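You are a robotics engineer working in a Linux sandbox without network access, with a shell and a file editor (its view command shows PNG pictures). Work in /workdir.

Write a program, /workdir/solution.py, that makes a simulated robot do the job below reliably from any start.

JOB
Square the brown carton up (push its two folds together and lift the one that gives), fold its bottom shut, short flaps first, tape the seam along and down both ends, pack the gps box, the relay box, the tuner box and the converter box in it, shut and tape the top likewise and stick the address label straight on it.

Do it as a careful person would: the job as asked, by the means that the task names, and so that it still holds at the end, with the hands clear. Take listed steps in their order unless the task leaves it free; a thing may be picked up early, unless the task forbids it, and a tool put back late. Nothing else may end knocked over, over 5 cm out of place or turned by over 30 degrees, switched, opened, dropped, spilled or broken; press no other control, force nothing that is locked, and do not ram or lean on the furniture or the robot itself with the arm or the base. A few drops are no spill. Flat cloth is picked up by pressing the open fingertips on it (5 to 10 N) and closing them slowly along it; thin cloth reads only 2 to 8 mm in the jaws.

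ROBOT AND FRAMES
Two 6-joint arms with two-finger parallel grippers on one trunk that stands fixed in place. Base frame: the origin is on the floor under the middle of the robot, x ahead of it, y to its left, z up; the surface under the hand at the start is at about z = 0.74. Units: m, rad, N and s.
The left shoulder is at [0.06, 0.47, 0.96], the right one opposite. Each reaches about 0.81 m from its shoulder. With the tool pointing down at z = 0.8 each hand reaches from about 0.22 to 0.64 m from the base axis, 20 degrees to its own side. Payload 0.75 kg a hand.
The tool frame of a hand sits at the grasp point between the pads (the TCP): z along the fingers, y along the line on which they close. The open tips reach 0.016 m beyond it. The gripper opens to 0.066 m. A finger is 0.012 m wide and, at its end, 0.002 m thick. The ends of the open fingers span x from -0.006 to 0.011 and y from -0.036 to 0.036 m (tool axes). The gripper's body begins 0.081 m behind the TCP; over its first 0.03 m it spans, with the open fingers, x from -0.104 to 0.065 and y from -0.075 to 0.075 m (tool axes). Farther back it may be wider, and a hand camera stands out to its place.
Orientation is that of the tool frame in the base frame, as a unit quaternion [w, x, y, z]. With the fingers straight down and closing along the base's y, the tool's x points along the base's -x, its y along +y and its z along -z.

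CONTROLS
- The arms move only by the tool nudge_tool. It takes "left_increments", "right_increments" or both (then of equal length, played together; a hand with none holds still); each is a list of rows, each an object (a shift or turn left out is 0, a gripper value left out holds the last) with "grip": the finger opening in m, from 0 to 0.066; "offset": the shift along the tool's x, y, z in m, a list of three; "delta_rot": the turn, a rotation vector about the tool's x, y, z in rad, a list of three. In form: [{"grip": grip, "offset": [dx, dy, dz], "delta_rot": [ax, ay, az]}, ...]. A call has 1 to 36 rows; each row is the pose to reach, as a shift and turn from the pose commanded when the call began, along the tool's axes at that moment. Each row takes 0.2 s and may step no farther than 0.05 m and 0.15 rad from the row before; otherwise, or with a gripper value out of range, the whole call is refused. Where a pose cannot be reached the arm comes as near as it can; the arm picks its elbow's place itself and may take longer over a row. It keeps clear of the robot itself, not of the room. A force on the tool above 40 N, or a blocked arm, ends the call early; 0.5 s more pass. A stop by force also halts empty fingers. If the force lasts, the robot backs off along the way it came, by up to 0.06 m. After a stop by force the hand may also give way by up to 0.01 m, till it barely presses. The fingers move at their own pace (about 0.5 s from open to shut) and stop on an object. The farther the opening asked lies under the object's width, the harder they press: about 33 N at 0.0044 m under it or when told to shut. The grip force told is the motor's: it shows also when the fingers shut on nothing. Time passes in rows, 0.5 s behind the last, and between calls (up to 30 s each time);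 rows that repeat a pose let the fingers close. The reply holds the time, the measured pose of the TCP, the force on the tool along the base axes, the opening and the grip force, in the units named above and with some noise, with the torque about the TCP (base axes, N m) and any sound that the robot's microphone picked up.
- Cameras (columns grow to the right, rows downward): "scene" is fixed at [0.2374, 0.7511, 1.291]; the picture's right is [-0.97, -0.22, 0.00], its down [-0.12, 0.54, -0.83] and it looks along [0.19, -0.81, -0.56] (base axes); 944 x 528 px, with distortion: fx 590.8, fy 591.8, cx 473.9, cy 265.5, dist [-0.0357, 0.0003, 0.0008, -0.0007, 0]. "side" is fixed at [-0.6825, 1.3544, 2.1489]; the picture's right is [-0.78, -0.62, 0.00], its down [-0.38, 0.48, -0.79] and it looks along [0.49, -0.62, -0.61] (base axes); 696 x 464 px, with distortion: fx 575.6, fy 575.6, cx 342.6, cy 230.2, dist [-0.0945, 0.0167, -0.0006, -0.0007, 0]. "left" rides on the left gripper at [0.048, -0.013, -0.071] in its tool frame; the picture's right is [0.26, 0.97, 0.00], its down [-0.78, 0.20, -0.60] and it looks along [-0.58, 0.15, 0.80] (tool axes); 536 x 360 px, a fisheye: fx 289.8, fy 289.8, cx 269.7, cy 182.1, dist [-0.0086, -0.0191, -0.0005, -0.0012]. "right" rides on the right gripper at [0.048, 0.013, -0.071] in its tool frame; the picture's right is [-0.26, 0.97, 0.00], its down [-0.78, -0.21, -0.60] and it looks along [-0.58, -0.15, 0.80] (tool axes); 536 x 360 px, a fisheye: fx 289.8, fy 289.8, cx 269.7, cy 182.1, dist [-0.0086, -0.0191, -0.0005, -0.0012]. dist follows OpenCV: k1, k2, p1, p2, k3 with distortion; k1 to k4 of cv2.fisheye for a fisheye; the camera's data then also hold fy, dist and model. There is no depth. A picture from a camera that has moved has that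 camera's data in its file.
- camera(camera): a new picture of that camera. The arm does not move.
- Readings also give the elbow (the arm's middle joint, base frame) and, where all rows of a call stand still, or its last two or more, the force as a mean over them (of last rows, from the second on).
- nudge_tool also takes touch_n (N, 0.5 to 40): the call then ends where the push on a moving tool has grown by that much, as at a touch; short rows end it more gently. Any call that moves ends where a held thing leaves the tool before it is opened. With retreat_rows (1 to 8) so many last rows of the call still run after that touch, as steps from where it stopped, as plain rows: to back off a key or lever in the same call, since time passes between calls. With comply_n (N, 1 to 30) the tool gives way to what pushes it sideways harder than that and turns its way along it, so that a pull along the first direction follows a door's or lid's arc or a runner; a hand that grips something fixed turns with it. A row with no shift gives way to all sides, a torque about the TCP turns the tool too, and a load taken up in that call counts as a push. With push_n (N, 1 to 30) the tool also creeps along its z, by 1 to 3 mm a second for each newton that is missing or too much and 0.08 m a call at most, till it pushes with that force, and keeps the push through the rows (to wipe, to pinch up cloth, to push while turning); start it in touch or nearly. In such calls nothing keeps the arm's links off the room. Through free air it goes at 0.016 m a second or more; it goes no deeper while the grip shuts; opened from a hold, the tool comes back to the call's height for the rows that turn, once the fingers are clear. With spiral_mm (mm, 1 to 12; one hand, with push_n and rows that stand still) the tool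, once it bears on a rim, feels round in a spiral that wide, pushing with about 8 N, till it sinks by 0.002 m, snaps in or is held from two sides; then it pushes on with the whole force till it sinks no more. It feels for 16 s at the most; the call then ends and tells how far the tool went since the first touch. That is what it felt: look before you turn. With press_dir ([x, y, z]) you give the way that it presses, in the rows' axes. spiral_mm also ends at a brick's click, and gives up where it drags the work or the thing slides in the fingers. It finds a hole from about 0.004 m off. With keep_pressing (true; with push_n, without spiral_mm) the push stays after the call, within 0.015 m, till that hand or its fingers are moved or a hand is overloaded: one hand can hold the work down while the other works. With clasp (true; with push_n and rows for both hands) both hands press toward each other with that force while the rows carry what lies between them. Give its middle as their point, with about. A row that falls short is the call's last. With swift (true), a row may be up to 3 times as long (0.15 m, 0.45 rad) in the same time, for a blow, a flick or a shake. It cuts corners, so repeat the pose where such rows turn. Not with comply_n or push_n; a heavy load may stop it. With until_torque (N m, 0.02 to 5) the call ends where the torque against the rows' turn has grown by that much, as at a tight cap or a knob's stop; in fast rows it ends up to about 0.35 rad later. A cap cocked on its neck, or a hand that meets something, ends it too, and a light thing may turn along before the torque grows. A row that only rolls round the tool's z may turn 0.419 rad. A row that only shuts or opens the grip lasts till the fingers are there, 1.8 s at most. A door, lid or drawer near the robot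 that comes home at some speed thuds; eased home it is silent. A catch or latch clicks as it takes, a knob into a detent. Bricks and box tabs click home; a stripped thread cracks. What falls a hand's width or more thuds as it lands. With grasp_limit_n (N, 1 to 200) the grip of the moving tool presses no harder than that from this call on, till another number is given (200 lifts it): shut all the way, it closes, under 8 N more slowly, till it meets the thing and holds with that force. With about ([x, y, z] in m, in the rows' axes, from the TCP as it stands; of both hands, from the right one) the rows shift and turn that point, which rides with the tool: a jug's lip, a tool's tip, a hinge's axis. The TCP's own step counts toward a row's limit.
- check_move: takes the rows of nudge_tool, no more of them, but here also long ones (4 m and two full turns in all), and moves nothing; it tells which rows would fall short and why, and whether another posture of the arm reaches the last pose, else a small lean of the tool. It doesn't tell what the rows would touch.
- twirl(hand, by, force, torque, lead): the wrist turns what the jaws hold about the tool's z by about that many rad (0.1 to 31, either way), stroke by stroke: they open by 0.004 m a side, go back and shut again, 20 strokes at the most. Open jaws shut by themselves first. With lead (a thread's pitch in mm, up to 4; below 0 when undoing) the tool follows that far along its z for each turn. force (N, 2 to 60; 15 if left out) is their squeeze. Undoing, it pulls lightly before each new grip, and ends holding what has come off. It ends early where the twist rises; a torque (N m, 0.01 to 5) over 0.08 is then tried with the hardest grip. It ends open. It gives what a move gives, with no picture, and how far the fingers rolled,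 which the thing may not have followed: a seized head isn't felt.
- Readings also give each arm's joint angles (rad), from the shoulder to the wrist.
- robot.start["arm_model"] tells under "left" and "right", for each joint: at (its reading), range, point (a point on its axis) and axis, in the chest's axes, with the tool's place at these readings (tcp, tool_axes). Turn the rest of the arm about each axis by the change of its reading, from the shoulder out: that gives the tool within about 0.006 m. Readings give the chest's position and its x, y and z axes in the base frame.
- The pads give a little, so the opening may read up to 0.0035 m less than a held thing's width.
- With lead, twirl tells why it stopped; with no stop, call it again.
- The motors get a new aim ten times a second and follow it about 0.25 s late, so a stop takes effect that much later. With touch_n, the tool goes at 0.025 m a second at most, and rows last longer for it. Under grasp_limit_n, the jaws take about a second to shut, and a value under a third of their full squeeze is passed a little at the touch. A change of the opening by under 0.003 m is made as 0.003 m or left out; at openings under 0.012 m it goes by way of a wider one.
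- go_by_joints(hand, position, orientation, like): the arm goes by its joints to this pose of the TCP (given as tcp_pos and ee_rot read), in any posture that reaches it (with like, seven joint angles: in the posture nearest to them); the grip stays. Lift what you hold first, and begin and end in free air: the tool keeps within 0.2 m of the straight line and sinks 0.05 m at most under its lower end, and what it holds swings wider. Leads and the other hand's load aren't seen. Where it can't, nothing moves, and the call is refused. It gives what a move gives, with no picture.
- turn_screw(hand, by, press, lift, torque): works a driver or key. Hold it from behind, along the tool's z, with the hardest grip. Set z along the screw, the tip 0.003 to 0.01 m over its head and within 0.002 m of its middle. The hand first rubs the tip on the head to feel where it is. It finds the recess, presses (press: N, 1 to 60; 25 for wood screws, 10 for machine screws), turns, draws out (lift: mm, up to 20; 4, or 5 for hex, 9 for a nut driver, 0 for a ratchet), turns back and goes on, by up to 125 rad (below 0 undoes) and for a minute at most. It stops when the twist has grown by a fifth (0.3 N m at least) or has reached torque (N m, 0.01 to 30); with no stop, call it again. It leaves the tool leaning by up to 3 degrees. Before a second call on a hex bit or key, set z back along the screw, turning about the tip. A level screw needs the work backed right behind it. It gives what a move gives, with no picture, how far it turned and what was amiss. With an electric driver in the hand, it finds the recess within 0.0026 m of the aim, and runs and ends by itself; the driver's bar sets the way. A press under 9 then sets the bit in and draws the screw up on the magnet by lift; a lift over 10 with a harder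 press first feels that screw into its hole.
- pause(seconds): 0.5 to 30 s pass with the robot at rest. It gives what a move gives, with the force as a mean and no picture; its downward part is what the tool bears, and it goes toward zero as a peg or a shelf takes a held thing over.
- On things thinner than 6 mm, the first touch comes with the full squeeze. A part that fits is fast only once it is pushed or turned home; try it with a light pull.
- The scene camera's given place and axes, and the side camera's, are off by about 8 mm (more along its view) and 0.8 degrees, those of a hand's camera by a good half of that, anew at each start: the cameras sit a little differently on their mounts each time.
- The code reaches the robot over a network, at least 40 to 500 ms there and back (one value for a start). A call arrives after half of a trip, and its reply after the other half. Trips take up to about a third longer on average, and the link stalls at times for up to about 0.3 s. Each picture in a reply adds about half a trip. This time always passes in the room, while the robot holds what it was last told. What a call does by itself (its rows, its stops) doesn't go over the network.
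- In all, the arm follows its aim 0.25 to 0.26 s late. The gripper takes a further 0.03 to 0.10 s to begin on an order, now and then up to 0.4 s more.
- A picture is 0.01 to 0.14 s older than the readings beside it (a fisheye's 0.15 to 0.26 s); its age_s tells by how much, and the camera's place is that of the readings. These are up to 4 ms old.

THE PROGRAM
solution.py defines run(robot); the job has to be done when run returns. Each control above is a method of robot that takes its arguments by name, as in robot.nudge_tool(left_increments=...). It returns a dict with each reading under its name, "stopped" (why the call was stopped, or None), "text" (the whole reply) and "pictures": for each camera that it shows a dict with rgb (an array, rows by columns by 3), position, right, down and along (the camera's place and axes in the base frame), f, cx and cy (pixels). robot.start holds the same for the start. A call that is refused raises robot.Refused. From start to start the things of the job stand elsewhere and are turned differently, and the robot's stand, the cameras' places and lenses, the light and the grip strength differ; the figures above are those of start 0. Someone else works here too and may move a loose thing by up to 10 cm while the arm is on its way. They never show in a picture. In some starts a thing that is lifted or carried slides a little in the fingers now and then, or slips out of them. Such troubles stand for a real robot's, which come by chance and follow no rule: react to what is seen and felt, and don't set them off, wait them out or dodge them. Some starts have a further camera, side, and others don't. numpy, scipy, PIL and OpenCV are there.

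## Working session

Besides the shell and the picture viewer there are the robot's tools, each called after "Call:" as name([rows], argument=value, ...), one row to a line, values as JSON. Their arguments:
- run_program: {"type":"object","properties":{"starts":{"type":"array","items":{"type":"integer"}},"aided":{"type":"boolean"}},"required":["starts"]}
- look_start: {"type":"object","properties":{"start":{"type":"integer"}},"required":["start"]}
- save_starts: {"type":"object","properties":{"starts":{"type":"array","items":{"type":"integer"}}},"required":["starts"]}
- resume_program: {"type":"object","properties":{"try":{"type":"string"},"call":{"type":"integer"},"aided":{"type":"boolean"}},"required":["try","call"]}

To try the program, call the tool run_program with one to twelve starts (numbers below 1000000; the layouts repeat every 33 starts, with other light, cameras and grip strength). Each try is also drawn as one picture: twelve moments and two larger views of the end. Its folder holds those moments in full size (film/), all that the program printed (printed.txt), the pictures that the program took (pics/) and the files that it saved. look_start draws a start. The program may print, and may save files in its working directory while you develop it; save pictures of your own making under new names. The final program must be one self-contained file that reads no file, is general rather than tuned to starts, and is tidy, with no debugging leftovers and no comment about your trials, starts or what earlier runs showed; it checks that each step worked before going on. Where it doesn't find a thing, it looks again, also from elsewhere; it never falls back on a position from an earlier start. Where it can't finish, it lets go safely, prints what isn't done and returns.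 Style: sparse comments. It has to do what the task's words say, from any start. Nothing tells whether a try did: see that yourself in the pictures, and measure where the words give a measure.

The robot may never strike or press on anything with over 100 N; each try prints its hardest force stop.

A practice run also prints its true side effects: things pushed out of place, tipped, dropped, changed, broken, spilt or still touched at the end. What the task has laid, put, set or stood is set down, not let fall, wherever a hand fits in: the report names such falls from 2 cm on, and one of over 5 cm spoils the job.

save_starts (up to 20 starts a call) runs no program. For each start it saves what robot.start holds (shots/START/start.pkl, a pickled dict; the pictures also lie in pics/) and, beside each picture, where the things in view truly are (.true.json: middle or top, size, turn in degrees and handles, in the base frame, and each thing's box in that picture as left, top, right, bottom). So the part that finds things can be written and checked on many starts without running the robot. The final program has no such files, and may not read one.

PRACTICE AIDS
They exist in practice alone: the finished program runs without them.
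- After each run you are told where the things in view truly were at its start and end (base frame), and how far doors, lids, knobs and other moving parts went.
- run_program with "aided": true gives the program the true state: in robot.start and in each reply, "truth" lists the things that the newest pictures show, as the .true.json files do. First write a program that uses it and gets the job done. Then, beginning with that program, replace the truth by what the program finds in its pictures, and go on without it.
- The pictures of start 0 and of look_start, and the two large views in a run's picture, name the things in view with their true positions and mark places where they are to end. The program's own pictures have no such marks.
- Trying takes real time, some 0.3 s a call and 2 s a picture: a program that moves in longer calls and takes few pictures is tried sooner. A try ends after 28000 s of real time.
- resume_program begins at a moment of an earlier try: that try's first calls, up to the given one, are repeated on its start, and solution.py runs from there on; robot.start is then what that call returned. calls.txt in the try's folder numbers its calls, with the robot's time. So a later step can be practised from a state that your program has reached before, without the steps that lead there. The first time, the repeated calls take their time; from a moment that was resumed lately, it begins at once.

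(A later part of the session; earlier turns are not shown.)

```bash
cd /workdir && cat see.py cal.py fit.py model.py
```

```text
# ------------------------------------------------------------------ vision

FINGER = np.array([(x, y, z) for z, xs, ys in ((0.018, (-0.007, 0.012), (-0.001, 0.004)),
                                               (-0.045, (-0.024, 0.019), (0.001, 0.026)),
                                               (-0.067, (-0.03, 0.02), (0.001, 0.05))) for x in xs for y in ys])


class View:
    """A picture of a hand's fisheye camera, placed by the calibrated arm."""

    def __init__(self, arm, picture):
        self.arm, self.read, self.width, self.rgb = arm, arm.read, arm.width, np.asarray(picture["rgb"])
        self.f, self.c = vec(picture["f"], picture["fy"]), vec(picture["cx"], picture["cy"])
        self.bend = [*picture["dist"][::-1], 1]
        if arm.mount is None:
            axes = Rotation.from_matrix(np.column_stack([picture[k] for k in ("right", "down", "along")]))
            arm.mount = inv(forward(arm.hand, arm.read)) @ pose(picture["position"], axes.as_matrix())
        self.free = self.unblocked()

    @property
    def frame(self):
        return self.arm.true_pose(self.read) @ self.arm.mount

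    def pixels(self, local):
        r = np.hypot(local[..., 0], local[..., 1]) + 1e-9
        angle = np.minimum(np.arctan2(r, local[..., 2]), 1.3)
        return local[..., :2] * (angle * np.polyval(np.array(self.bend, r.dtype), angle ** 2) / r)[..., None] * self.f + self.c

    def project(self, points):
        return self.pixels(apply(inv(self.frame), points))

    def rays(self, pixels):
        """Directions in the camera's axes."""
        u = (pixels - self.c) / self.f
        r = angle = norm(u, axis=-1) + 1e-9
        for _ in range(6):
            angle = r / np.polyval(self.bend, angle ** 2)
        return np.concatenate([u * (np.sin(angle) / r)[..., None], np.cos(angle)[..., None]], -1)

    def unblocked(self):
        """Where neither the fingers nor the lens's rim are in the way."""
        mask = np.zeros(self.rgb.shape[:2], np.uint8)
        cv2.circle(mask, self.c.astype(int).tolist(), 282, 1, -1)
        for s in (1, -1):
            corners = apply(inv(self.arm.mount), (FINGER + vec(0, self.width / 2, 0)) * vec(1, s, 1))
            for part in (corners[:8], corners[4:]):
                cloud = np.linspace(part[:, None], part[None], 6).reshape(-1, 3)
                cv2.fillConvexPoly(mask, cv2.convexHull(self.pixels(cloud).astype(np.int32)), 0)
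        return cv2.erode(mask, np.ones((7, 7)), borderValue=0)


# ------------------------------------------------------------- calibration

# Joint angles, the same for both arms, from which the table is seen in many attitudes.
SURVEY = [(0.69, 0.47, 1.0, 0.1, 1.83, 0.53), (0.8, 0.11, 1.45, 0.37, 1.32, 0.76), (0.95, -0.17, 2.25, -0.67, 0.9, 0.41),
          (0.8, 0.23, 1.28, -0.11, 1.43, 1.76), (0.57, 0.38, 1.15, 0.69, 1.23, 2.26), (-0.16, -0.17, 2.24, 1.14, 1.23, 0.73),
          (0.62, 0.22, 1.86, 1.36, 0.6, 1.23), (1.14, 0.04, 2.24, 1.62, -0.77, 1.04), (0.13, -0.15, 1.95, 0.02, 1.47, 0.13),
          (0.49, 0.15, 1.49, 0.08, 1.65, 0.49)]
# The spread of an arm's joint offsets, of its foot's shift and of its camera's shift and turn.
SPREAD = np.repeat([0.02, 0.05, 0.001, 0.005, 0.01], 3)


def features(view):
    grey = cv2.cvtColor(view.rgb, cv2.COLOR_RGB2GRAY)
    grey = np.clip(grey * (190 / np.percentile(grey, 90)), 0, 255).astype(np.uint8)
    points, looks = cv2.SIFT_create(1500, contrastThreshold=0.012).detectAndCompute(grey, view.free)
    if len(points) < 2:
        return np.zeros((2, 3)), np.zeros((2, 128), np.float32)
    return view.rays(vec(*(p.pt for p in points))), np.sqrt(looks / looks.sum(1, keepdims=True))


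def matches(views):
    """Rays that meet the same point: the two views' numbers, and the ray in each."""
    found, pairs = [features(v) for v in views], []
    for i, j in combinations(range(len(views)), 2):
        alike = found[i][1] @ found[j][1].T
        rows, best = np.arange(len(alike)), alike.argmax(1)
        first, mutual = alike[rows, best], alike.argmax(0)[best] == rows
        alike[rows, best] = 0
        keep = mutual & (1 - first < 0.7 * (1 - alike.max(1)))
        u, v, A, B = found[i][0][keep], found[j][0][best[keep]], views[i].frame, views[j].frame
        keep = np.abs(np.cross(u @ A[:3, :3].T, v @ B[:3, :3].T) @ unit(A[:3, 3] - B[:3, 3])) < 0.15
        u, v = u[keep], v[keep]
        if len(u) >= 12:
            keep = cv2.findEssentialMat(u[:, :2] / u[:, 2:], v[:, :2] / v[:, 2:], np.eye(3), cv2.RANSAC, 0.999, 0.005)[1]
            keep = np.flatnonzero(keep)
            if len(keep) >= 12:
                pairs += [(i, j, u[k], v[k]) for k in keep[::1 + len(keep) // 80]]
    return [np.array(column) for column in zip(*pairs)]


def calibrate(arms, views):
    """Sets each arm's offsets so that matched rays meet. Returns how many then do."""
    pairs = matches(views)
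    if not pairs:
        return 0
    I, J, U, V = pairs
    mounts = [arm.mount for arm in arms]

    def misses(x):
        for arm, mount, p in zip(arms, mounts, x.reshape(2, -1) * SPREAD):
            arm.offsets, arm.shift, arm.mount = p[:6], p[6:9], mount @ pose(p[9:12], rot(p[12:]))
        T = np.array([view.frame for view in views])
        u, v = np.einsum("nij,nj->ni", T[I, :3, :3], U), np.einsum("nij,nj->ni", T[J, :3, :3], V)
        base = T[I, :3, 3] - T[J, :3, 3]
        nu, nv = np.cross(u, base), np.cross(v, base)
        return views[0].f[0] * (nu * v).sum(1) / np.sqrt((nu * nu + nv * nv).sum(1) + 1e-12)
    x = np.zeros(2 * len(SPREAD))
    for scale in (16, 12, 8, 5, 3, 2, 1, 0.7, 0.7, 0.7):
        miss = misses(x)
        slope = np.column_stack([(misses(x + d) - miss) / 1e-3 for d in 1e-3 * np.eye(len(x))])
        weighted = slope.T * 0.2 / (scale ** 2 + miss ** 2)
        x -= np.linalg.solve(weighted @ slope + np.eye(len(x)), weighted @ miss + x)
    return int((np.abs(misses(x)) < 1).sum())


def look(b, *hands):
    """Pictures taken at rest."""
    b.take(b.robot.pause(seconds=0.5))
    return [View(b.arm[h], b.robot.camera(camera=h)["pictures"][h]) for h in hands]


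def survey(b):
    views = []
    for q in SURVEY:
        b.swing(flips=dict.fromkeys(HANDS, np.sign(q[4])),
               **{h: b.arm[h].true_pose(vec(*q)) for h in HANDS})
        views += look(b, *HANDS)
    return views


# ----------------------------------------------------------- fitting shapes

# Brightness and two colour ratios; card differs from wood mostly in red against green.
MIX = np.float32([[0.3, 3.5, 0], [0.6, -3.5, 1], [0.1, 0, -1]])
# Where each colour lies in log(red / green) and log(green / blue), and how widely.
HUES = {"red": (1.05, 0.13, 0.25, 0.2), "orange": (0.5, 0.85, 0.17, 0.22), "green": (-0.8, 0.55, 0.3, 0.2),
        "blue": (-0.6, -0.55, 0.3, 0.2), "white": (0.03, 0.05, 0.1, 0.12), "brown": (0.24, 0.38, 0.15, 0.15),
        "black": (0, 0, 0.3, 0.3)}
LIGHT = {"white": (0.65, 9), "black": (0, 0.35)}

# edges: pairs of points; faces: parallelograms that hide what is behind them; spots: points for each colour.
Shape = namedtuple("Shape", "edges faces spots", defaults=((), {}))
Fit = namedtuple("Fit", "pose form score support")


def blurred(image, sigma):
    return cv2.GaussianBlur(image, (0, 0), sigma)


def levelled(view):
    rgb = view.rgb.astype(np.float32)
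    return rgb / np.percentile(rgb[view.free > 0].max(1), 90)


def paint(view, name):
    """Per pixel, how near that colour it is."""
    rgb, hue, (dim, bright) = blurred(levelled(view), 0.7), np.float32(HUES[name]), LIGHT.get(name, (0.12, 9))
    apart, light = (((-np.diff(np.log(rgb + 0.03)) - hue[:2]) / hue[2:]) ** 2).sum(2), rgb.max(2)
    return np.exp(-0.15 * apart ** 2) * (light > dim) * (light < bright) * view.free


def lines(view):
    """Per pixel, how clearly an edge or a crease runs there, as a vector at twice its angle."""
    mixed = np.log(blurred(levelled(view), 1.1) + 0.06) @ MIX
    x, y, xx, xy, yy = (cv2.Sobel(mixed, -1, *order, scale=1 / (8 if sum(order) == 1 else 3.2))
                        for order in ((1, 0), (0, 1), (2, 0), (1, 1), (0, 2)))
    line = np.dstack([(y * y - x * x + yy * yy - xx * xx).sum(2), -2 * (x * y + xy * (xx + yy)).sum(2)])
    energy = (x * x + y * y + xx * xx + 2 * xy * xy + yy * yy).sum(2)
    line = blurred(line, 0.8) / (blurred(energy, 2.5) + 2 * np.median(energy[view.free > 0]))[..., None]
    return (line - blurred(line, 7)) * view.free[..., None]


def unhidden(points, faces, eye):
    if not len(faces):
        return np.ones(len(points), bool)
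    corner, u, v = faces[:, 0], faces[:, 1] - faces[:, 0], faces[:, 3] - faces[:, 0]
    axes = np.linalg.inv(np.stack([u, v, unit(np.cross(u, v))], 2))
    p, e = np.einsum("fij,nfj->nfi", axes, points[:, None] - corner), np.einsum("fij,fj->fi", axes, eye - corner)
    hit = p + (e - p) * (p[..., 2:] / (p[..., 2:] - e[:, 2:] + 1e-12))
    return ~((p[..., 2] * np.sign(e[:, 2]) < -0.002) & (np.abs(hit[..., :2] - 0.5) < 0.5).all(2)).any(1)


def points_of(shape):
    return np.vstack([shape.edges.reshape(-1, 3), *shape.spots.values()])


def sample(image, pixels):
    return cv2.remap(np.asarray(image, np.float32), np.ascontiguousarray(pixels, np.float32), None, cv2.INTER_LINEAR)


class Match:
    """Rates small changes of a shape's pose and form by how well the pictures bear them out."""

    def __init__(self, clues, build, F, form, blur):
        self.F, self.form, shape = F, np.array(form, float), build(*form)
        points, ends = points_of(shape), 2 * len(shape.edges)
        self.middle = points.mean(0)
        self.points = np.float32(points - self.middle)
        modes = [points_of(build(*(self.form + d))) - points for d in 1e-4 * np.eye(len(form))]
        self.modes = np.float32(modes).reshape(len(form), *points.shape) * 1e4
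        self.lever = np.sqrt([1, 1, 1, *((np.cross(np.eye(3)[:, None], self.points) ** 2).sum(2).mean(1)),
                              *(self.modes ** 2).sum(2).max(1)])
        kinds = np.repeat(np.arange(len(shape.spots) + 1), [ends, *map(len, shape.spots.values())])
        self.views, self.kinds = [], len(shape.spots) + 1
        for view, maps in clues:
            camera = inv(view.frame) @ F
            seen = unhidden(points, np.array(shape.faces), inv(camera)[:3, 3])
            seen[:ends] = np.repeat(seen[:ends].reshape(-1, 2).all(1), 2)
            maps = [blurred(image, blur) for image in maps]
            maps[0] *= max(1, blur / 2)
            self.views.append((view, np.float32(camera @ pose(self.middle)), seen, kinds[seen], maps))

    def changed(self, x):
        return self.F @ pose(self.middle + x[:3], rot(x[3:6])) @ pose(-self.middle), self.form + x[6:]

    def rate(self, X):
        """For the edges and each colour, and each row of changes: the score, and how much of it is in view."""
        (score, most), X = np.zeros((2, self.kinds, len(X))), np.float32(X)
        turns = np.float32(Rotation.from_rotvec(X[:, 3:6]).as_matrix()).transpose(0, 2, 1)
        for view, camera, seen, kinds, maps in self.views:
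            points = (self.points[seen] + np.tensordot(X[:, 6:], self.modes[:, seen], 1)) @ turns + X[:, None, :3]
            pixels = view.pixels(points @ camera[:3, :3].T + camera[:3, 3])
            for kind in set(kinds):
                at = pixels[:, kinds == kind]
                if kind:
                    weight, found = 10, sample(maps[kind], at)
                else:
                    at, (u, v) = (at[:, 1::2] + at[:, ::2]) / 2, (at[:, 1::2] - at[:, ::2]).transpose(2, 0, 1)
                    weight, line = np.hypot(u, v) + 1e-6, sample(maps[0], at)
                    found = (line[..., 0] * (u * u - v * v) + line[..., 1] * 2 * u * v) / weight ** 2
                score[kind] += (weight * found).sum(1)
                most[kind] += (weight * sample(view.free, at)).sum(1)
        return score, most

    def merit(self, X):
        score, most = self.rate(X)
        return score.sum(0) - 0.05 * most[0] - 0.5 * most[1:].sum(0)


def fit(views, build, F, reach, form=()):
    """Seeks the shape build(*form) within `reach` (shift, turn in rad, form) of F, from coarse to fine."""
    random, reach, shape = np.random.default_rng(0), np.array(reach, float), build(*form)
    views = sorted(views, key=lambda view: -sample(view.free, view.project(apply(F, points_of(shape)))[None]).sum())[:8]
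    clues = [(view, [lines(view), *(paint(view, name) for name in shape.spots)]) for view in views]
    match = Match(clues, build, F, form, 7)
    cells = (reach * match.lever / 0.01)[[0, 1, 5]].clip(1)
    X = random.uniform(-1, 1, (50 + 4 * int(cells.prod()), len(reach))) * reach
    X[:, [2, 3, 4, *range(6, len(reach))]] *= 0.3
    X = X[np.argsort(-np.concatenate([match.merit(X[k:k + 1000]) for k in range(0, len(X), 1000)]))][:400]
    X = X[(norm((X[:, None] - X) * match.lever, axis=2) + np.tri(len(X))).min(0) > 0.012]
    centre = np.zeros(len(reach))
    for blur, step, keep in ((4, 0.006, 32), (2, 0.003, 10), (1, 0.002, 4), (1, 0.0015, 1), (0.3, 0.0008, 1)):
        X = X[:keep]
        if keep == 1:
            (F, form), centre, X = match.changed(X[0]), centre - X[0], 0 * X
        match = Match(clues, build, F, form, blur)
        for shrink in (1, 1, 0.7, 0.5, 0.3):
            moves = random.normal(size=(len(X), 30 + 150 // len(X), len(reach))) * np.minimum(step / match.lever, reach / 2)
            moves[:, 0] = 0
            tried = X[:, None] + shrink * moves * random.uniform(size=moves.shape)
            rating = match.merit(np.vstack(tried)).reshape(len(X), -1) - 3 * (((tried - centre) / (reach + 1e-9)) ** 2).sum(2)
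            X = tried[np.arange(len(X)), rating.argmax(1)][np.argsort(-rating.max(1))]
    score, most = match.rate(X)
    return Fit(*match.changed(X[0]), match.merit(X)[0] - 0.1 * most[0, 0], score[:, 0] / (most[:, 0] + 10))


# ------------------------------------------------------------------ shapes

TABLE, TOP, BOTTOM = 0.74, 0.1025, 0.1765
WALL, FLAP, CARD = 0.1015, 0.077, 0.0035


def panel(corner, u, v):
    return np.array([corner, corner + u, corner + u + v, corner + v], float)


def level(x, y, z):
    return panel(vec(-x, -y, z), vec(2 * x, 0, 0), vec(0, 2 * y, 0))


def outline(corners, pieces=11, sides=slice(None)):
    runs = np.linspace(corners, np.roll(corners, -1, 0), pieces + 1)[:, sides]
    return np.stack([runs[:-1], runs[1:]], 2).reshape(-1, 2, 3)


def dots(face, us, vs):
    return vec(*(face[0] + (face[1] - face[0]) * u + (face[3] - face[0]) * v for u, v in product(us, vs)))


def ring(centre, radius, count):
    return centre + vec(*(Rz(a)[:, 0] for a in np.arange(count) * 360 / count)) * radius


def block(x, y, low, high):
    top = level(x, y, high)
    return [top, *(panel(a, c - a, UP * (low - high)) for a, c in zip(top, np.roll(top, -1, 0)))]


def card(faces, edges):
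    return Shape(np.vstack(edges), faces, {"brown": np.vstack([dots(face, (0.1, 0.9), (0.15, 0.85)) for face in faces])})


def flat_carton():
    """Its upper layer, a short wall and a long one with their flaps."""
    walls, flaps = [], []
    for left, right, half, z, drop in ((0.11, -0.04, 0.047, 0.007, 0.005), (-0.04, -0.26, 0.0505, 0.0122, 0)):
        along = vec(0, right - left, drop)
        walls.append(panel(vec(-half, left, z), along, vec(2 * half, 0, 0)))
        flaps += [panel(vec(s * half, left - CARD, z), along + vec(0, 2 * CARD, 0), vec(s * 0.075, 0, 0)) for s in (1, -1)]
    return card(walls + flaps, [*map(outline, walls), *(outline(flap, sides=[1, 2, 3]) for flap in flaps)])


def carton(rim, shear, shorts=0, longs=0):
    """Standing, with the upper flaps at these angles. If the rim is high, it stands on its other flaps."""
    corners = level(0.0775, 0.1122, 0)
    corners[:, 1] += shear * corners[:, 0]
    walls, flaps, foot = [], [], rim - 0.101
    for k, (a, c) in enumerate(zip(corners, np.roll(corners, -1, 0))):
        along, (angle, low) = unit(c - a), ((shorts, CARD), (longs, 0))[k % 2]
        inset, width = a + along * (CARD + 0.001), c - a - along * 2 * (CARD + 0.001)
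        walls.append(panel(a + UP * (foot + low), c - a, UP * (WALL - 2 * low)))
        if longs < 80 or not low:
            flaps.append(panel(inset + UP * (rim - low), width, FLAP * (UP * cos(angle) + np.cross(UP, along) * sin(angle))))
        if foot > 0.01:
            flaps.append(panel(inset + UP * (foot + low), width, -UP * foot))
    return card(walls + flaps, [*(outline(wall, sides=[0, 1, 2]) for wall in walls), *(outline(flap, sides=[1, 2, 3]) for flap in flaps)])


def lying(rim, shear):
    return moved(carton(rim, -shear), pose((0, 0, 0.077), Ry(-90)))


def strip(rim, aside):
    """The tape: along the seam, and down each end."""
    top = level(0.024, 0.112, rim + 0.002) + vec(aside, 0, 0)
    return [top, *(panel(top[k], top[k + 1] - top[k], -UP * 0.045) for k in (0, 2))]


def taped(rim, shear, aside):
    shape, tape = carton(rim, shear, 90, 90), strip(rim, aside)
    return Shape(np.vstack([shape.edges, *(outline(part, sides=[1, 3]) for part in tape)]), shape.faces,
                 {**shape.spots, "orange": dots(tape[0], (0.15, 0.85), np.linspace(0.05, 0.95, 8))})


Box = namedtuple("Box", "colour size")
BOXES = {"gps box": Box("blue", (0.056, 0.052, 0.032)), "relay box": Box("green", (0.078, 0.052, 0.026)),
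         "tuner box": Box("orange", (0.098, 0.036, 0.024)), "converter box": Box("red", (0.07, 0.046, 0.036))}


def box_shape(name):
    """A white label runs over the top between two coloured bands; on the gps box it runs crosswise."""
    colour, (length, width, height) = BOXES[name]
    faces = block(length / 2, width / 2, 0, height)
    top = np.roll(faces[0], name == "gps box", 0)
    label = dots(top, (0, 1), (0.2, 0.8))[[0, 2, 3, 1]]
    return Shape(np.vstack([outline(top, 6), outline(label, 6, [0, 2]), *(outline(face, 3, [1, 2]) for face in faces[1:])]), faces,
                 {colour: dots(top, np.linspace(0.1, 0.9, 12), (0.1, 0.9))})


def gun_shape():
    """In a frame whose origin is the roller, whose x runs from the handle forward and whose z is the roll's axis."""
    hub, handle = vec(-0.1045, 0.0595, 0.025), np.array(block(0.0615, 0.0106, -0.0135, 0.0135)) + vec(-0.23, 0.033, 0)
    edges = [outline(ring(hub, radius, 48), 1) for radius in (0.0368, 0.0528)] + [outline(handle[0], 10)]
    return Shape(np.vstack(edges), handle, {"red": np.vstack([ring(hub, 0.028, 12), dots(handle[0], np.linspace(0.1, 0.9, 8), (0.2, 0.8))]),
                                            "orange": ring(hub, 0.046, 16)})


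# The tool's pose in the gun's frame.
GRASP = pose((-0.192, 0.033, -0.005), pointing(0, 90, 180))


def in_hand(slide, swivel):
    return pose((slide, 0, 0), Ry(swivel)) @ inv(GRASP)


def held_gun(slide, swivel):
    return moved(gun_shape(), in_hand(slide, swivel))


def moved(shape, T):
    return Shape(apply(T, shape.edges), apply(T, shape.faces), {name: apply(T, spots) for name, spots in shape.spots.items()})


def label_shape():
    face = level(0.057, 0.038, 0)
    return Shape(outline(face), (), {"white": outline(face * 0.92, 4)[:, 0]})


def tray_shape():
    rim = level(0.1, 0.135, 0.008)
    return Shape(outline(rim), (), {"black": outline(rim * vec(0.94, 0.95, 1), 5)[:, 0]})


# A thing's shape, its height, the share of its edges that must be seen, its usual form and how far that may differ.
Look = namedtuple("Look", "build z need form give", defaults=((), ()))
LOOKS = {"flat carton": Look(flat_carton, TABLE, 0.22),
         "tube": Look(partial(lying, BOTTOM), TABLE, 0.22, (0,), (0.25,)),
         "upturned carton": Look(partial(carton, BOTTOM), TABLE, 0.2, (0,), (0.15,)),
         "tucked bottom": Look(partial(carton, BOTTOM), TABLE, 0.25, (0, 94), (0.15, 12)),
         "shut bottom": Look(partial(carton, BOTTOM, shorts=90, longs=90), TABLE, 0.3, (0,), (0.15,)),
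         "taped bottom": Look(partial(taped, BOTTOM), TABLE, 0.28, (0, 0), (0.1, 0.02)),
         "lying carton": Look(partial(lying, TOP), TABLE, 0.22, (0,), (0.1,)),
         "open carton": Look(partial(carton, TOP), TABLE, 0.2, (0,), (0.1,)),
         "tucked top": Look(partial(carton, TOP), TABLE, 0.25, (0, 94), (0.1, 12)),
         "shut top": Look(partial(carton, TOP, shorts=90, longs=90), TABLE, 0.3, (0,), (0.1,)),
         "taped top": Look(partial(taped, TOP), TABLE, 0.28, (0, 0), (0.1, 0.02)),
         "tape gun": Look(gun_shape, TABLE + 0.029, 0.5),
         "label": Look(label_shape, TABLE + 0.075, 0.5),
         "tray": Look(tray_shape, TABLE, 0.4),
         **{name: Look(partial(box_shape, name), TABLE + 0.004, 0.4) for name in BOXES}}


def middle(name, F):
    points = points_of(LOOKS[name].build(*LOOKS[name].form))
    return apply(F, (points.min(0) + points.max(0)) / 2)


def find(views, hopes, reach=0.13, turn=35):
    """hopes: where each of some things, or states of a thing, would be. Gives the name and pose of the one that is seen."""
    fits = {}
    for name, near in hopes.items():
        build, z, need, form, give = LOOKS[name]
        found = fit(views, build, pose((*near[:2, 3], z), near[:3, :3]),
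                    (reach, reach, min(0.001 * len(views) ** 2, 0.008), 0, 0, np.radians(turn), *give), form)
        if found.support[0] > need and found.support[1:].min() > 0.3:
            fits[name] = found
    name = max(fits, key=lambda name: fits[name].score, default=None)
    return name, name and fits[name].pose


def find_held(view):
    """The tool's pose in the frame of the gun that it holds."""
    found = fit([view], held_gun, view.arm.true_pose(view.read), (0.001, 0.002, 0.002, 0.005, 0.005, 0.02, 0.015, 10), (0, 0))
    return inv(in_hand(*found.form)) if found.support[0] > 0.35 else None
```

```bash
cd /workdir && cat aid.py dev.py go lg mk main.py dry.py ol.py t6.py x.py
```

```text
FINDS = []
DRY = {}
def now(n): return TRUTH.get('brown carton ' + n, {}).get('now', 0)
def true_carton():
    t = TRUTH['brown carton']; c = t['centre']; s = -0.075 * cos(now('left wall'))
    F = pose((c[0], c[1], TABLE), Rz(wrap(t['yaw'] + 90, 180)))
    if t['tilt'] < 30: return ('flat carton', F) if now('left wall') < 45 else ('tube', F @ pose((0.1255, s, 0)))
    if t['tilt'] > 150: return 'lying carton', F @ pose((0.0545, s, 0))
    end, first, x = ('bottom', 'upturned carton', 0.0768) if c[2] > 0.83 else ('top', 'open carton', -0.0768)
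    a = lambda *w: min(now('%s %s flap' % (k, end)) for k in w)
    return 'shut ' + end if a('front', 'back') > 75 else 'tucked ' + end if a('left', 'right') > 75 else first, F @ pose((x, s, 0))
def true_gun():
    t = TRUTH['red tape gun']; R = Rz(heading(vec(*t['centre']) - t['handles'][0]) - 10.25); return pose(t['centre'] - R @ vec(-0.141, 0.05, 0), R)
def true_thing(name):
    if name in BOXES: t = TRUTH[name]; return name, pose((*t['centre'][:2], t['foot_top_z'][0]), Rz(t['yaw'] + (0 if name == 'gps box' else 90)))
    if name == 'tray': t = TRUTH['black order tray']; return name, pose((*t['centre'][:2], TABLE), Rz(t['yaw']))
    if name == 'label': t = TRUTH['address label']; return name, pose(t['centre'], Rz(t['yaw'] + 90))
    return (name, true_gun()) if name == 'tape gun' else true_carton()
_find, _fit, _held, _look = find, fit, find_held, look
FITS = []
def fit(*a): FITS.append(_fit(*a)); return FITS[-1]
def find(views, hopes, reach=0.13, turn=35):
    first = next(iter(hopes))
    if DRY: return first, (true_thing(first)[1] if len(views) > 6 else hopes[first])
    FITS.clear(); name, F = _find(views, hopes, reach, turn); true = None
    o = '   find %s: %s' % (first, 'NONE' if not name else 'ok' if name == first else name.upper()) + ''.join(' (%.0f %s)' % (f.score, ' '.join('%.2f' % s for s in f.support).replace('0.', '.')) for f in FITS)
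    try:
        true = true_thing(first); D = inv(true[1]) @ (F if name else FITS[0].pose); e = np.r_[D[:3, 3] * 1000, wrap(heading(D[:3, 0]), 180)]
        o += ' err %d,%d,%d %.1f' % (*e[:3].round(), e[3]) + ('' if true[0].replace('shut', 'taped') == (name or '').replace('shut', 'taped') else ' TRULY ' + true[0]) + (' FAR' if norm(e[:2]) > 15 else '')
    except KeyError: pass
    print(o); FINDS.append(('find', list(views), (hopes, reach, turn), (name, F), true, dict(TRUTH))); return name, F
def find_held(view):
    if DRY: return GRASP
    H = _held(view); at = view.arm.true_pose(view.read); o = lambda H: H is not None and ((GRASP @ inv(H))[:3, 3] * 1000).round()
    T = inv(gun_truth((at @ inv(GRASP))[:3, :3], 0)) @ at if TRUTH else None
    print('   held', o(H), 'true', o(T), FITS[-1].support.round(2)); FINDS.append(('held', [view], (), H, T, dict(TRUTH))); return H
def box_show(name):
    if TRUTH: t = TRUTH[name]; print('   at', (apply(inv(true_carton()[1]), t['centre']) * 1000).round(), t['yaw'], t['tilt'])
def label_show(t='', B=np.eye(4)):
    if TRUTH: l = TRUTH['address label']; print('   label', t, (apply(inv(B), l['centre']) * 1000).round(), 'yaw %.0f' % (l['yaw'] - heading(B[:3, 0])), l['tilt'], (vec(*l['foot_top_z']) - B[2, 3]) * 1000)
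def look(b, *hands):
    v = _look(b, *hands); f = traceback.extract_stack()[-2]; FINDS.append(('look', v, (f.name, b.robot.n), None, None, dict(TRUTH))); return v


# ------------------------------------------------------------ development only
import pickle, glob, traceback
np.set_printoptions(precision=4, suppress=True, linewidth=200)
CAL34 = {'left': (vec(1.5, 1.2, -2.2, 15., -17.3, 32.) / 1000, vec(0, 0.0005, 0.0016)),
         'right': (vec(-1.8, -2.4, -1.8, -12.8, 7.9, 40.7) / 1000, vec(0, 0.002, -0.0016))}
TRUTH = {}
STATES = []
PICS = []
SHOWN = {}


import io
class Pk(pickle.Pickler):
    def persistent_id(s, o): return o.__name__ if isinstance(o, type) and globals().get(o.__name__) is o and o.__module__ == __name__ else None
class Upk(pickle.Unpickler):
    def persistent_load(s, n): return globals()[n]
def dumps(o):
    f = io.BytesIO(); Pk(f, 2).dump(o); return f.getvalue()
def loads(d): return Upk(io.BytesIO(d)).load()


class Spy:
    def __init__(s, robot):
        s.r, s.start, s.Refused, s.n, s.t = robot, robot.start, robot.Refused, 0, 0
        s.note(robot.start)

    def note(s, r):
        for t in r.get('truth', []):
            o = TRUTH.get(t['name'])
            if o and 'shirt' not in t['name'] and 'towel' not in t['name'] and 'cloth' not in t['name'] and 'centre' in t and 'moves' not in t and 'left_tcp_pos' in r and norm(vec(*t['centre']) - o['centre']) > 0.008:
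                d = min(norm(vec(*r[h + '_tcp_pos']) - t['centre']) for h in HANDS)
                if d > 0.2 or abs(t['centre'][2] - o['centre'][2]) < 0.002 and t['name'] != 'brown carton': print('MOVED', s.n, t['name'], o['centre'], o['yaw'], t['centre'], t['yaw'], '%.2f' % d)
            TRUTH[t['name']] = t
        s.fresh = r.get('truth', [])
        s.t = r.get('t', s.t)
        if 'left_tcp_pos' in r: s.last = {k: v for k, v in r.items() if k.startswith(HANDS)}

    def __getattr__(s, k):
        def call(**kw):
            r = getattr(s.r, k)(**kw); s.n += 1; s.note(r)
            if k == 'camera': PICS.append((s.n, kw['camera'], r['pictures'][kw['camera']], s.last, dict(TRUTH), [t['name'] for t in s.fresh]))
            extra = {k: v for k, v in r.items() if (k not in s.start or k == 'heard') and 'allow a turn' not in k and 'mean' not in k and 'so far' not in k}
            if extra and k == 'nudge_tool': print('EXTRA', *extra.values())
            return r
        return call


def short(name):
    return ''.join('k' if w == 'back' else w[0] for w in name.split()[2:])


def show(b, tag='', hands=HANDS):
    o = '%s [%d t%.0f]' % (tag, b.robot.n, b.robot.t)
    for h in hands:
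        a = b.arm[h]; o += ' %s%d,%d,%d F%d,%d,%d' % (h[0], *(a.lag * 1000).round(), *a.force.round())
        if np.abs(a.aim - a.read).max() > 0.15: o += ' dq%s' % (a.aim - a.read).round(2)
    T = sorted(b.robot.fresh, key=lambda t: t['name'])
    w = {short(t['name']): '%s=%.0f' % (short(t['name']), t['now']) for t in T if 'now' in t and short(t['name']) not in ('kw', 'rw')}
    w.update({'c': '%d,%d,%d y%d t%d' % (*np.round(np.array(t['centre']) * 1000), t['yaw'], t['tilt']) for t in T if t['name'] == 'brown carton'})
    print(o, '|', *[v for k, v in w.items() if SHOWN.get(k, k + '=0') != v.replace('-0', '0')]); SHOWN.update({k: v.replace('-0', '0') for k, v in w.items()})
    r = b.robot; b.robot = None; rep = b.reply; b.reply = None
    STATES.append((r.n, tag, dumps(b.__dict__), dict(TRUTH))); b.robot, b.reply = r, rep


def snap(b, *names):
    for n in names: b.robot.camera(camera=n)


def fresh(robot, cls=None):
    b = (cls or Bot)(Spy(robot))
    for h in HANDS: b.arm[h].offsets, b.arm[h].shift = CAL34[h]
    return b


def resumed(robot, run, n, cls=None):
    S = pickle.load(open(sorted(glob.glob('/workdir/runs/%s*/states.pkl' % run))[0], 'rb'))
    STATES.extend(e for e in S if e[0] <= n); e = STATES[-1]; assert e[0] == n, [x[0] for x in S]
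    b = object.__new__(cls or Bot); b.__dict__.update(loads(e[2])); TRUTH.update(e[3])
    b.robot = Spy(robot); b.robot.n = n; b.reply = robot.start
    for a in b.arm.values(): a.push = getattr(a, 'push', NO_PUSH); a.flip = getattr(a, 'flip', 1); a.burden = getattr(a, 'burden', None); a.grip = getattr(a, 'grip', 0 if a.width < 0.03 else OPEN); a.working = getattr(a, 'working', vec(0, 0, TIP))
    return b


import builtins
LOG = []
LOUD = []
def print(*a):
    if LOUD: builtins.print(*a)
    f = io.StringIO(); builtins.print(*a, file=f); LOG.append(f.getvalue())
def safe(f):
    def run(robot):
        try: f(robot)
        except Exception:
            t = traceback.format_exc().splitlines(); print([l.split()[-3] + l.split()[-1] for l in t if 'solution.py' in l], t[-1])
            if not LOUD: builtins.print(''.join(LOG[-3:]))
        finally: pickle.dump(STATES, open('states.pkl', 'wb')); open('finds.pkl', 'wb').write(dumps(FINDS)); open('log.txt', 'w').write(''.join(LOG))
    return run


def carton_truth():
    t = TRUTH['brown carton']; c = t['centre']
    return pose((c[0], c[1], 0.74), Rz(t['yaw'] + 90))
def upright_truth():
    t = TRUTH['brown carton']; R = Rz(t['yaw'] + 90); lw = TRUTH['brown carton left wall']
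    if t['tilt'] < 45 or t['centre'][2] < 0.78: return pose((0.42, -0.06, 0.9165), Rz(22))
    c = t['centre'] + R @ vec(0.0768, -0.075 * cos(lw['now']), 0)
    k = TRUTH['brown carton back wall']['centre']
    return pose((c[0], c[1], t['centre'][2] + 0.0505), R)
def gun_truth(R0, w=1.0):
    from scipy.optimize import least_squares
    GC, GH = vec(-0.141, 0.05, 0), vec(-0.235, 0.033, 0)
    t = TRUTH['red tape gun']; c = vec(*t['centre']); d = c - vec(*t['handles'][0])
    def f(x):
        R = rot(x) @ R0; y = np.radians(t['yaw'])
        return np.r_[(R @ (GC - GH) - d) / 0.096, w * (np.arccos(np.clip(R[2, 2], -1, 1)) - np.radians(t['tilt'])), w * 0.3 * (R[1, 0] * np.cos(y) - R[0, 0] * np.sin(y)) * np.hypot(R[0, 0], R[1, 0]), 0.01 * x]
    R = rot(least_squares(f, np.zeros(3) + 0.01).x) @ R0
    return pose(c - R @ GC, R)
def gun_show(b, H, B=np.eye(4)):
    if 'Fake' in str(b.robot.r): return H
    if not any(t['name'] == 'red tape gun' for t in b.robot.fresh): print('   gun unseen'); return H
    G = gun_truth((b.right.at @ inv(H))[:3, :3], 0); D = inv(b.right.at @ inv(H)) @ G; L = inv(B) @ G
    print('   roller', (L[:3, 3] * 1000).round(), 'el %.0f' % np.degrees(np.arctan2(-L[2, 0], L[2, 1])), 'off', (D[:3, 3] * 1000).round(), np.degrees(rotvec(D[:3, :3])).round(), 'w%.1f' % (b.right.width * 1000), b.reply['right_wrist_torque'])
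    return inv(G) @ b.right.at
#!/bin/bash
# go            -> whole job;   go RUN CALL 'python code' -> resume
if [ -z "$1" ]; then cat > main.py <<X
@safe
def run(robot):
    b = Bot(Spy(robot))
    for step in STEPS[:${N:-99}]: step(b); show(b, '== ' + step.__name__)
X
else cat > main.py <<X
@safe
def run(robot):
    b = resumed(robot, '$1', $2)
    $3
    for step in STEPS[${4:-99}:${N:-99}]: step(b); show(b, '== ' + step.__name__)
X
fi
./mk see.py cal.py fit.py model.py ${EYES:-aid.py} job.py main.py
#!/bin/bash
# lg RUN START 'regex' : compact log lines
grep -E "$3" runs/$1_start$2/log.txt | sed 's/ F[-0-9]*,[-0-9]*,[-0-9]*//g; s/ \[[0-9]* t[0-9]*\]//; s/  */ /g; s/\. / /g' | cut -c1-${W:-90} | tr '\n' ';' | cut -c1-${C:-1500}; echo
#!/bin/bash
cat core.py dev.py $@ > solution.py
@safe
def run(robot):
    b = Bot(Spy(robot))
    for step in STEPS[:99]: step(b); show(b, '== ' + step.__name__)
# kinematic dry run of solution.py:  dry.py layout|RUN:CALL [-v]
import sys,pickle,glob,numpy as np,os,io,contextlib
G={'__name__':'sol'}; exec(compile(open('/workdir/solution.py').read(),'solution.py','exec'),G); globals().update({k:v for k,v in G.items() if k[:2]!='__'})
import lay
BALL=np.array([(0,0,0,.014),(0,0,-.045,.035),(0,.055,-.095,.025),(0,-.055,-.095,.025),(-.085,0,-.085,.032),(-.05,0,-.1,.025),(.048,0,-.08,.022),(0,0,-.14,.04),(0,0,-.2,.035)]); RAD=np.r_[BALL[:,3],[.033]*4]
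EDGE=np.array([(x,y,z) for xs,ys in (((-.015,.015),(-.075,.075)),((.065,),(-.02,.02)),((-.104,),(-.025,.025))) for x in xs for y in ys for z in (-.081,-.111)]+[(x,y,z) for x in (-.03,.03) for y in (-.03,.03) for z in (-.15,-.22)])
def balls(h,q):
    T=forward(h,q); P=apply(T,BALL[:,:3]); e=SHOULDER[h]+UPPER*Rz(SIDE[h]*np.degrees(q[0]))@vec(np.sin(q[1]+CRANK),0,np.cos(q[1]+CRANK))
    return np.vstack([P,np.linspace(P[-1],e,6)[1:5]])
class Fake:
    class Refused(Exception): pass
    def __init__(s,arg):
        s.start=pickle.load(open('/workdir/shots/1/start.pkl','rb')); s.t=0; s.log=[]; s.full=[]; s.pics=s.start['pictures']
        s.q={h:np.delete(s.start[h+'_joint angles'],2) for h in HANDS}; s.g={h:0.066 for h in HANDS}
        s.cmd={h:forward(h,s.q[h]) for h in HANDS}
        if ':' in arg:
            r,n=arg.split(':'); e=[e for e in pickle.load(open(sorted(glob.glob('/workdir/runs/%s*/states.pkl'%r))[0],'rb')) if e[0]<=int(n)][-1]
            d=loads(e[2]); s.truth=list(e[3].values())
            for h in HANDS: s.q[h]=d['arm'][h].read; s.cmd[h]=d['arm'][h].sent
        else: s.truth=list(LAY[int(arg)].values())
        s.start=s.reply()
    def reply(s):
        r=dict(s.start); r.update(t=s.t,truth=s.truth,stopped=None)
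        for h in HANDS: r[h+'_joint angles']=np.insert(s.q[h],2,0).tolist(); r[h+'_gripper_width']=s.g[h]
        return r
    def go(s,h,T):
        c=[inverse(h,T,f) for f in (1,-1)]
        if c[0] is None: print('DRY out of reach',h,T[:3,3],'t%d'%s.t); return
        q=min(c,key=lambda q:np.abs(q-s.q[h]).sum())+SAG[0]+SAG[1]*own_weight(h,s.q[h])
        if np.abs(q-s.q[h]).max()>0.4: print('DRY jump t%d'%s.t,h,s.q[h].round(2),q.round(2))
        s.q[h]=q; s.cmd[h]=T; s.full.append((h,s.t,q)); s.log.append((h,s.t,own_weight(h,q)[1],abs(q[4]),abs(q[3]),abs(q[5]),(T[:3,3]-0.2*T[:3,2])[1]))
    def go_by_joints(s,hand,position,orientation,like):
        w,x,y,z=orientation; s.q[hand]=np.delete(like,2); s.go(hand,pose(position,Rotation.from_quat([x,y,z,w]).as_matrix())); s.t+=1; return s.reply()
    def nudge_tool(s,**k):
        R={h:k[h+'_increments'] for h in HANDS if h+'_increments' in k}; T0=dict(s.cmd); n=len(next(iter(R.values()))); near=low=9
        for i in range(n):
            for h in R:
                r=R[h][i]; T=T0[h]@pose(r['offset'],rot(r['delta_rot'])); d=gap(T,s.cmd[h])
                if d[0]>0.05 or d[1]>0.15: print('DRY row too long t%d'%s.t,h,d)
                s.go(h,T); s.g[h]=r.get('grip',s.g[h])
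            A,B=(balls(h,s.q[h]) for h in HANDS); near=min(near,(norm(A[:,None]-B[None],axis=2)-RAD[:,None]-RAD[None]).min())
            for h in R:
                P=apply(forward(h,s.q[h]),EDGE); low=min(low,np.maximum(P[:,0]-0.2,P[:,2]-0.833).min())
        if low<float(os.environ.get('LOW',0.006)): print('DRY platform %.0f t%d'%(low*1000,s.t),[f.name+':%d'%f.lineno for f in traceback.extract_stack() if f.filename=='solution.py'][-4:-3])
        if near<float(os.environ.get('NEAR',0.012)): print('DRY near %.0f t%d'%(near*1000,s.t),[f.name+':%d'%f.lineno for f in traceback.extract_stack() if f.filename=='solution.py'][-5:-3])
        s.t+=n*0.2+0.7; return s.reply()
    def camera(s,**k): return dict(pictures=s.pics,truth=s.truth)
    def pause(s,seconds): s.t+=seconds; return s.reply()
GT=[]
_t=G['tape']
def tp(b,r): GT.append(b.robot.t); _t(b,r); GT.append(b.robot.t)
G['tape']=tp
LAY=pickle.load(open('/workdir/layouts.pkl','rb')); os.chdir('/tmp'); DRY['on']=1; LOUD.append(1); print=builtins.print; G['calibrate']=lambda *a:9999; G['dumps']=lambda o:b''
for arg in [a for a in sys.argv[1:] if a!='-v']:
    TRUTH.clear(); f=Fake(arg)
    if os.environ.get('GUN'):
        x,y,a=eval(os.environ['GUN']); t=[t for t in f.truth if t['name']=='red tape gun'][0]; t['centre']=[x,y,.769]; t['handles']=[(vec(x,y,.769)+Rz(a)@vec(-.094,-.017,0)).tolist()]
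    out=io.StringIO()
    with contextlib.redirect_stdout(out): run(f)
    L=out.getvalue().splitlines()
    o=arg+' t%d'%f.t
    for h in HANDS:
        M=np.array([l[1:] for l in f.log if l[0]==h])
        if len(M): o+=' %s M%.1f@%d q5 %.2f@%d'%(h[0],M[:,1].max(),M[M[:,1].argmax(),0],M[:,4].max(),M[M[:,4].argmax(),0])+(' ymin %.2f@%d'%(M[:,5].min(),M[M[:,5].argmin(),0]) if h=='right' else '')
    M=np.array([l[1:] for l in f.log if l[0]=='right']); o+=' gun '+' '.join('%.1f'%M[(M[:,0]>a)&(M[:,0]<=e),1].max() for a,e in zip(GT[::2],GT[1::2])); GT.clear(); print(o)
    for i,l in enumerate(L):
        if '-v' in sys.argv or l.startswith(('DRY',"['")): print('  ',l[:170], '' if '-v' in sys.argv else '<- '+next((m[:24] for m in L[i::-1] if ' t' in m and m[0] not in " D['"),''))
if os.environ.get('Q'):
    h,a,e=os.environ['Q'].split(); seen=None
    for l in f.full:
        if l[0]==h and float(a)<=l[1]<=float(e) and (seen is None or np.abs(l[2]-seen).max()>0.3): print('%.0f'%l[1],l[2].round(2)); seen=l[2]
if os.environ.get('P'):
    for l in f.full[:int(os.environ['P'])]: T=forward(l[0],l[2]); print(l[0][0],l[2].round(2),T[:3,3].round(3),apply(T,(-.11,0,-.085)).round(3))
import off,sys,glob,builtins,time
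G=off.lib('core.py','dev.py','see.py','cal.py','fit.py','model.py'); globals().update({k:v for k,v in G.items() if k[:2]!='__'}); print=builtins.print
st=pickle.load(open('shots/1/start.pkl','rb'))
def nominal(h):
    a=Arm(h); a.read=np.delete(st[h+'_joint angles'],2); a.width=0.066; View(a,st['pictures'][h]); return a.mount
def finds(r):
    F=loads(open('runs/%s/finds.pkl'%r,'rb').read())
    for f in F:
        for v in f[1]:
            if not hasattr(v,'free'): v.free=v.unblocked()
    return F
def ortho(v,z=0.74,x=(0.2,0.8),y=(-0.55,0.55),res=0.001):
    X,Y=np.meshgrid(np.arange(x[1],x[0],-res),np.arange(y[1],y[0],-res),indexing='ij'); p=v.project(np.dstack([X,Y,X*0+z])).astype(np.float32)
    return cv2.remap(v.rgb,p,None,cv2.INTER_CUBIC),cv2.remap(v.free,p,None,cv2.INTER_NEAREST)
def sheet(ims,cols,name='v/a.png'):
    ims=list(ims)+[ims[0]*0]*(-len(ims)%cols); cv2.imwrite(name,np.vstack([np.hstack(ims[i:i+cols]) for i in range(0,len(ims),cols)])[...,::-1])
def draw(v,shape,F,col=(0,255,255),im=None,k=1):
    im=cv2.resize(v.rgb,None,fx=k,fy=k,interpolation=cv2.INTER_CUBIC) if im is None else im
    eye=(inv(F)@v.frame)[:3,3]; E=shape.edges; ok=unhidden(E.reshape(-1,3),np.array(shape.faces),eye).reshape(-1,2).all(1)
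    P=(v.project(apply(F,E[ok]))+0.5)*k-0.5
    for a,c in P: m=(a+c)/2; d=(c-a)*0.2; cv2.line(im,((m-d)*16).astype(int).tolist(),((m+d)*16).astype(int).tolist(),col,1,cv2.LINE_AA,4)
    for n,S in shape.spots.items():
        for p in (v.project(apply(F,S[unhidden(S,np.array(shape.faces),eye)]))+0.5)*k-0.5: cv2.circle(im,p.astype(int).tolist(),1,(255,0,255),-1)
    return im
def err(T,F): D=inv(T)@F; return np.r_[D[:3,3]*1000,wrap(heading(D[:3,0]),180)].round(1)

def crop(v,F,z,x,y,res):
    X,Y=np.meshgrid(np.arange(x[1],x[0],-res),np.arange(y[1],y[0],-res),indexing='ij'); p=v.project(apply(F,np.dstack([X,Y,X*0+z]))).astype(np.float32)
    return cv2.remap(v.rgb,p,None,cv2.INTER_CUBIC).astype(float),cv2.remap(v.free,p,None,cv2.INTER_NEAREST)
def mean(views,F,*a):
    c=[crop(v,F,*a) for v in views]; S=np.array([np.where(m[...,None]>0,i,np.nan) for i,m in c if m.mean()>0.5]); return np.uint8(np.clip(np.nan_to_num(np.nanmedian(S,0)),0,255))
import warnings; warnings.simplefilter('ignore')
def tbox(T,name): t=T[name+' box']; return pose((*t['centre'][:2],t['foot_top_z'][0]),Rz(t['yaw']+(0 if name=='gps' else 90)))
def cartons(r):
    taped_=False
    for i,f in enumerate(finds(r)):
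        if f[0]=='held': taped_=True
        if f[0]!='carton' or len(f[1])>6: continue
        s=f[3][0].replace('half shut','tucked')
        if not s.startswith('shut'): taped_=False
        yield i,(s.replace('shut','taped') if taped_ else s),f[3][1],f[1],f[4]
from ol import *
import sys
ims=[]
for r in sys.argv[1:]:
    for f in finds(r):
        if f[0]=='find' and f[3][0] in ('taped bottom','taped top') and len(f[1])==2 and len(f[2][0])==2:
            name,F=f[3]; rim=BOTTOM if 'bottom' in name else TOP
            row=[]
            for v in f[1]:
                c=v.project(apply(F,(0,0,rim-0.02))).astype(int); im=cv2.copyMakeBorder(v.rgb,200,200,200,200,0)[c[1]+200-130:c[1]+200+130,c[0]+200-170:c[0]+200+170]
                ims.append(cv2.putText(np.ascontiguousarray(im[::-1,::-1]),r[-3:]+name[5:],(3,15),0,0.5,(255,255,0)))
sheet(ims,4)
def go_on(b, y, z):
    C, foot = b.carton, 0.012
    slid = np.clip(C[1, 3] + 0.045, 0, 0.12)
    def stop(F, y, z, pitch=78.5, push=NO_PUSH):
        return corner_at(F, (0, y, z), pointing(-90, pitch, 180), push=push)
    def lead(F, y, z, pitch=78, push=NO_PUSH):
        return corner_at(F, (0.005, y, z), Ry(-9.5) @ pointing(90, pitch, 170), foot, 0.02, push)
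    def arc(a, force, slid=0.0, pitch=78, slant=1.0, up=0.0):
        return lead(C, y + 0.15 * (1 - cos(a)) - slid, z + 0.15 * sin(a) - 0.005 + 0.003 * min(a / 45, 1) + up, pitch,
                    vec(0, cos(a * slant), -sin(a * slant)) * force)
    b.move(left=stop(C, 0.26 - slid, 0.2, 57)); show(b, 'away')
    for a, f in ((99, 17), (102, 17), (105, 14), (108, 11), (114, 9)):
        b.move(speed=0.06, right=arc(a, f, slid, 75)); show(b, 'a%d' % a)
```

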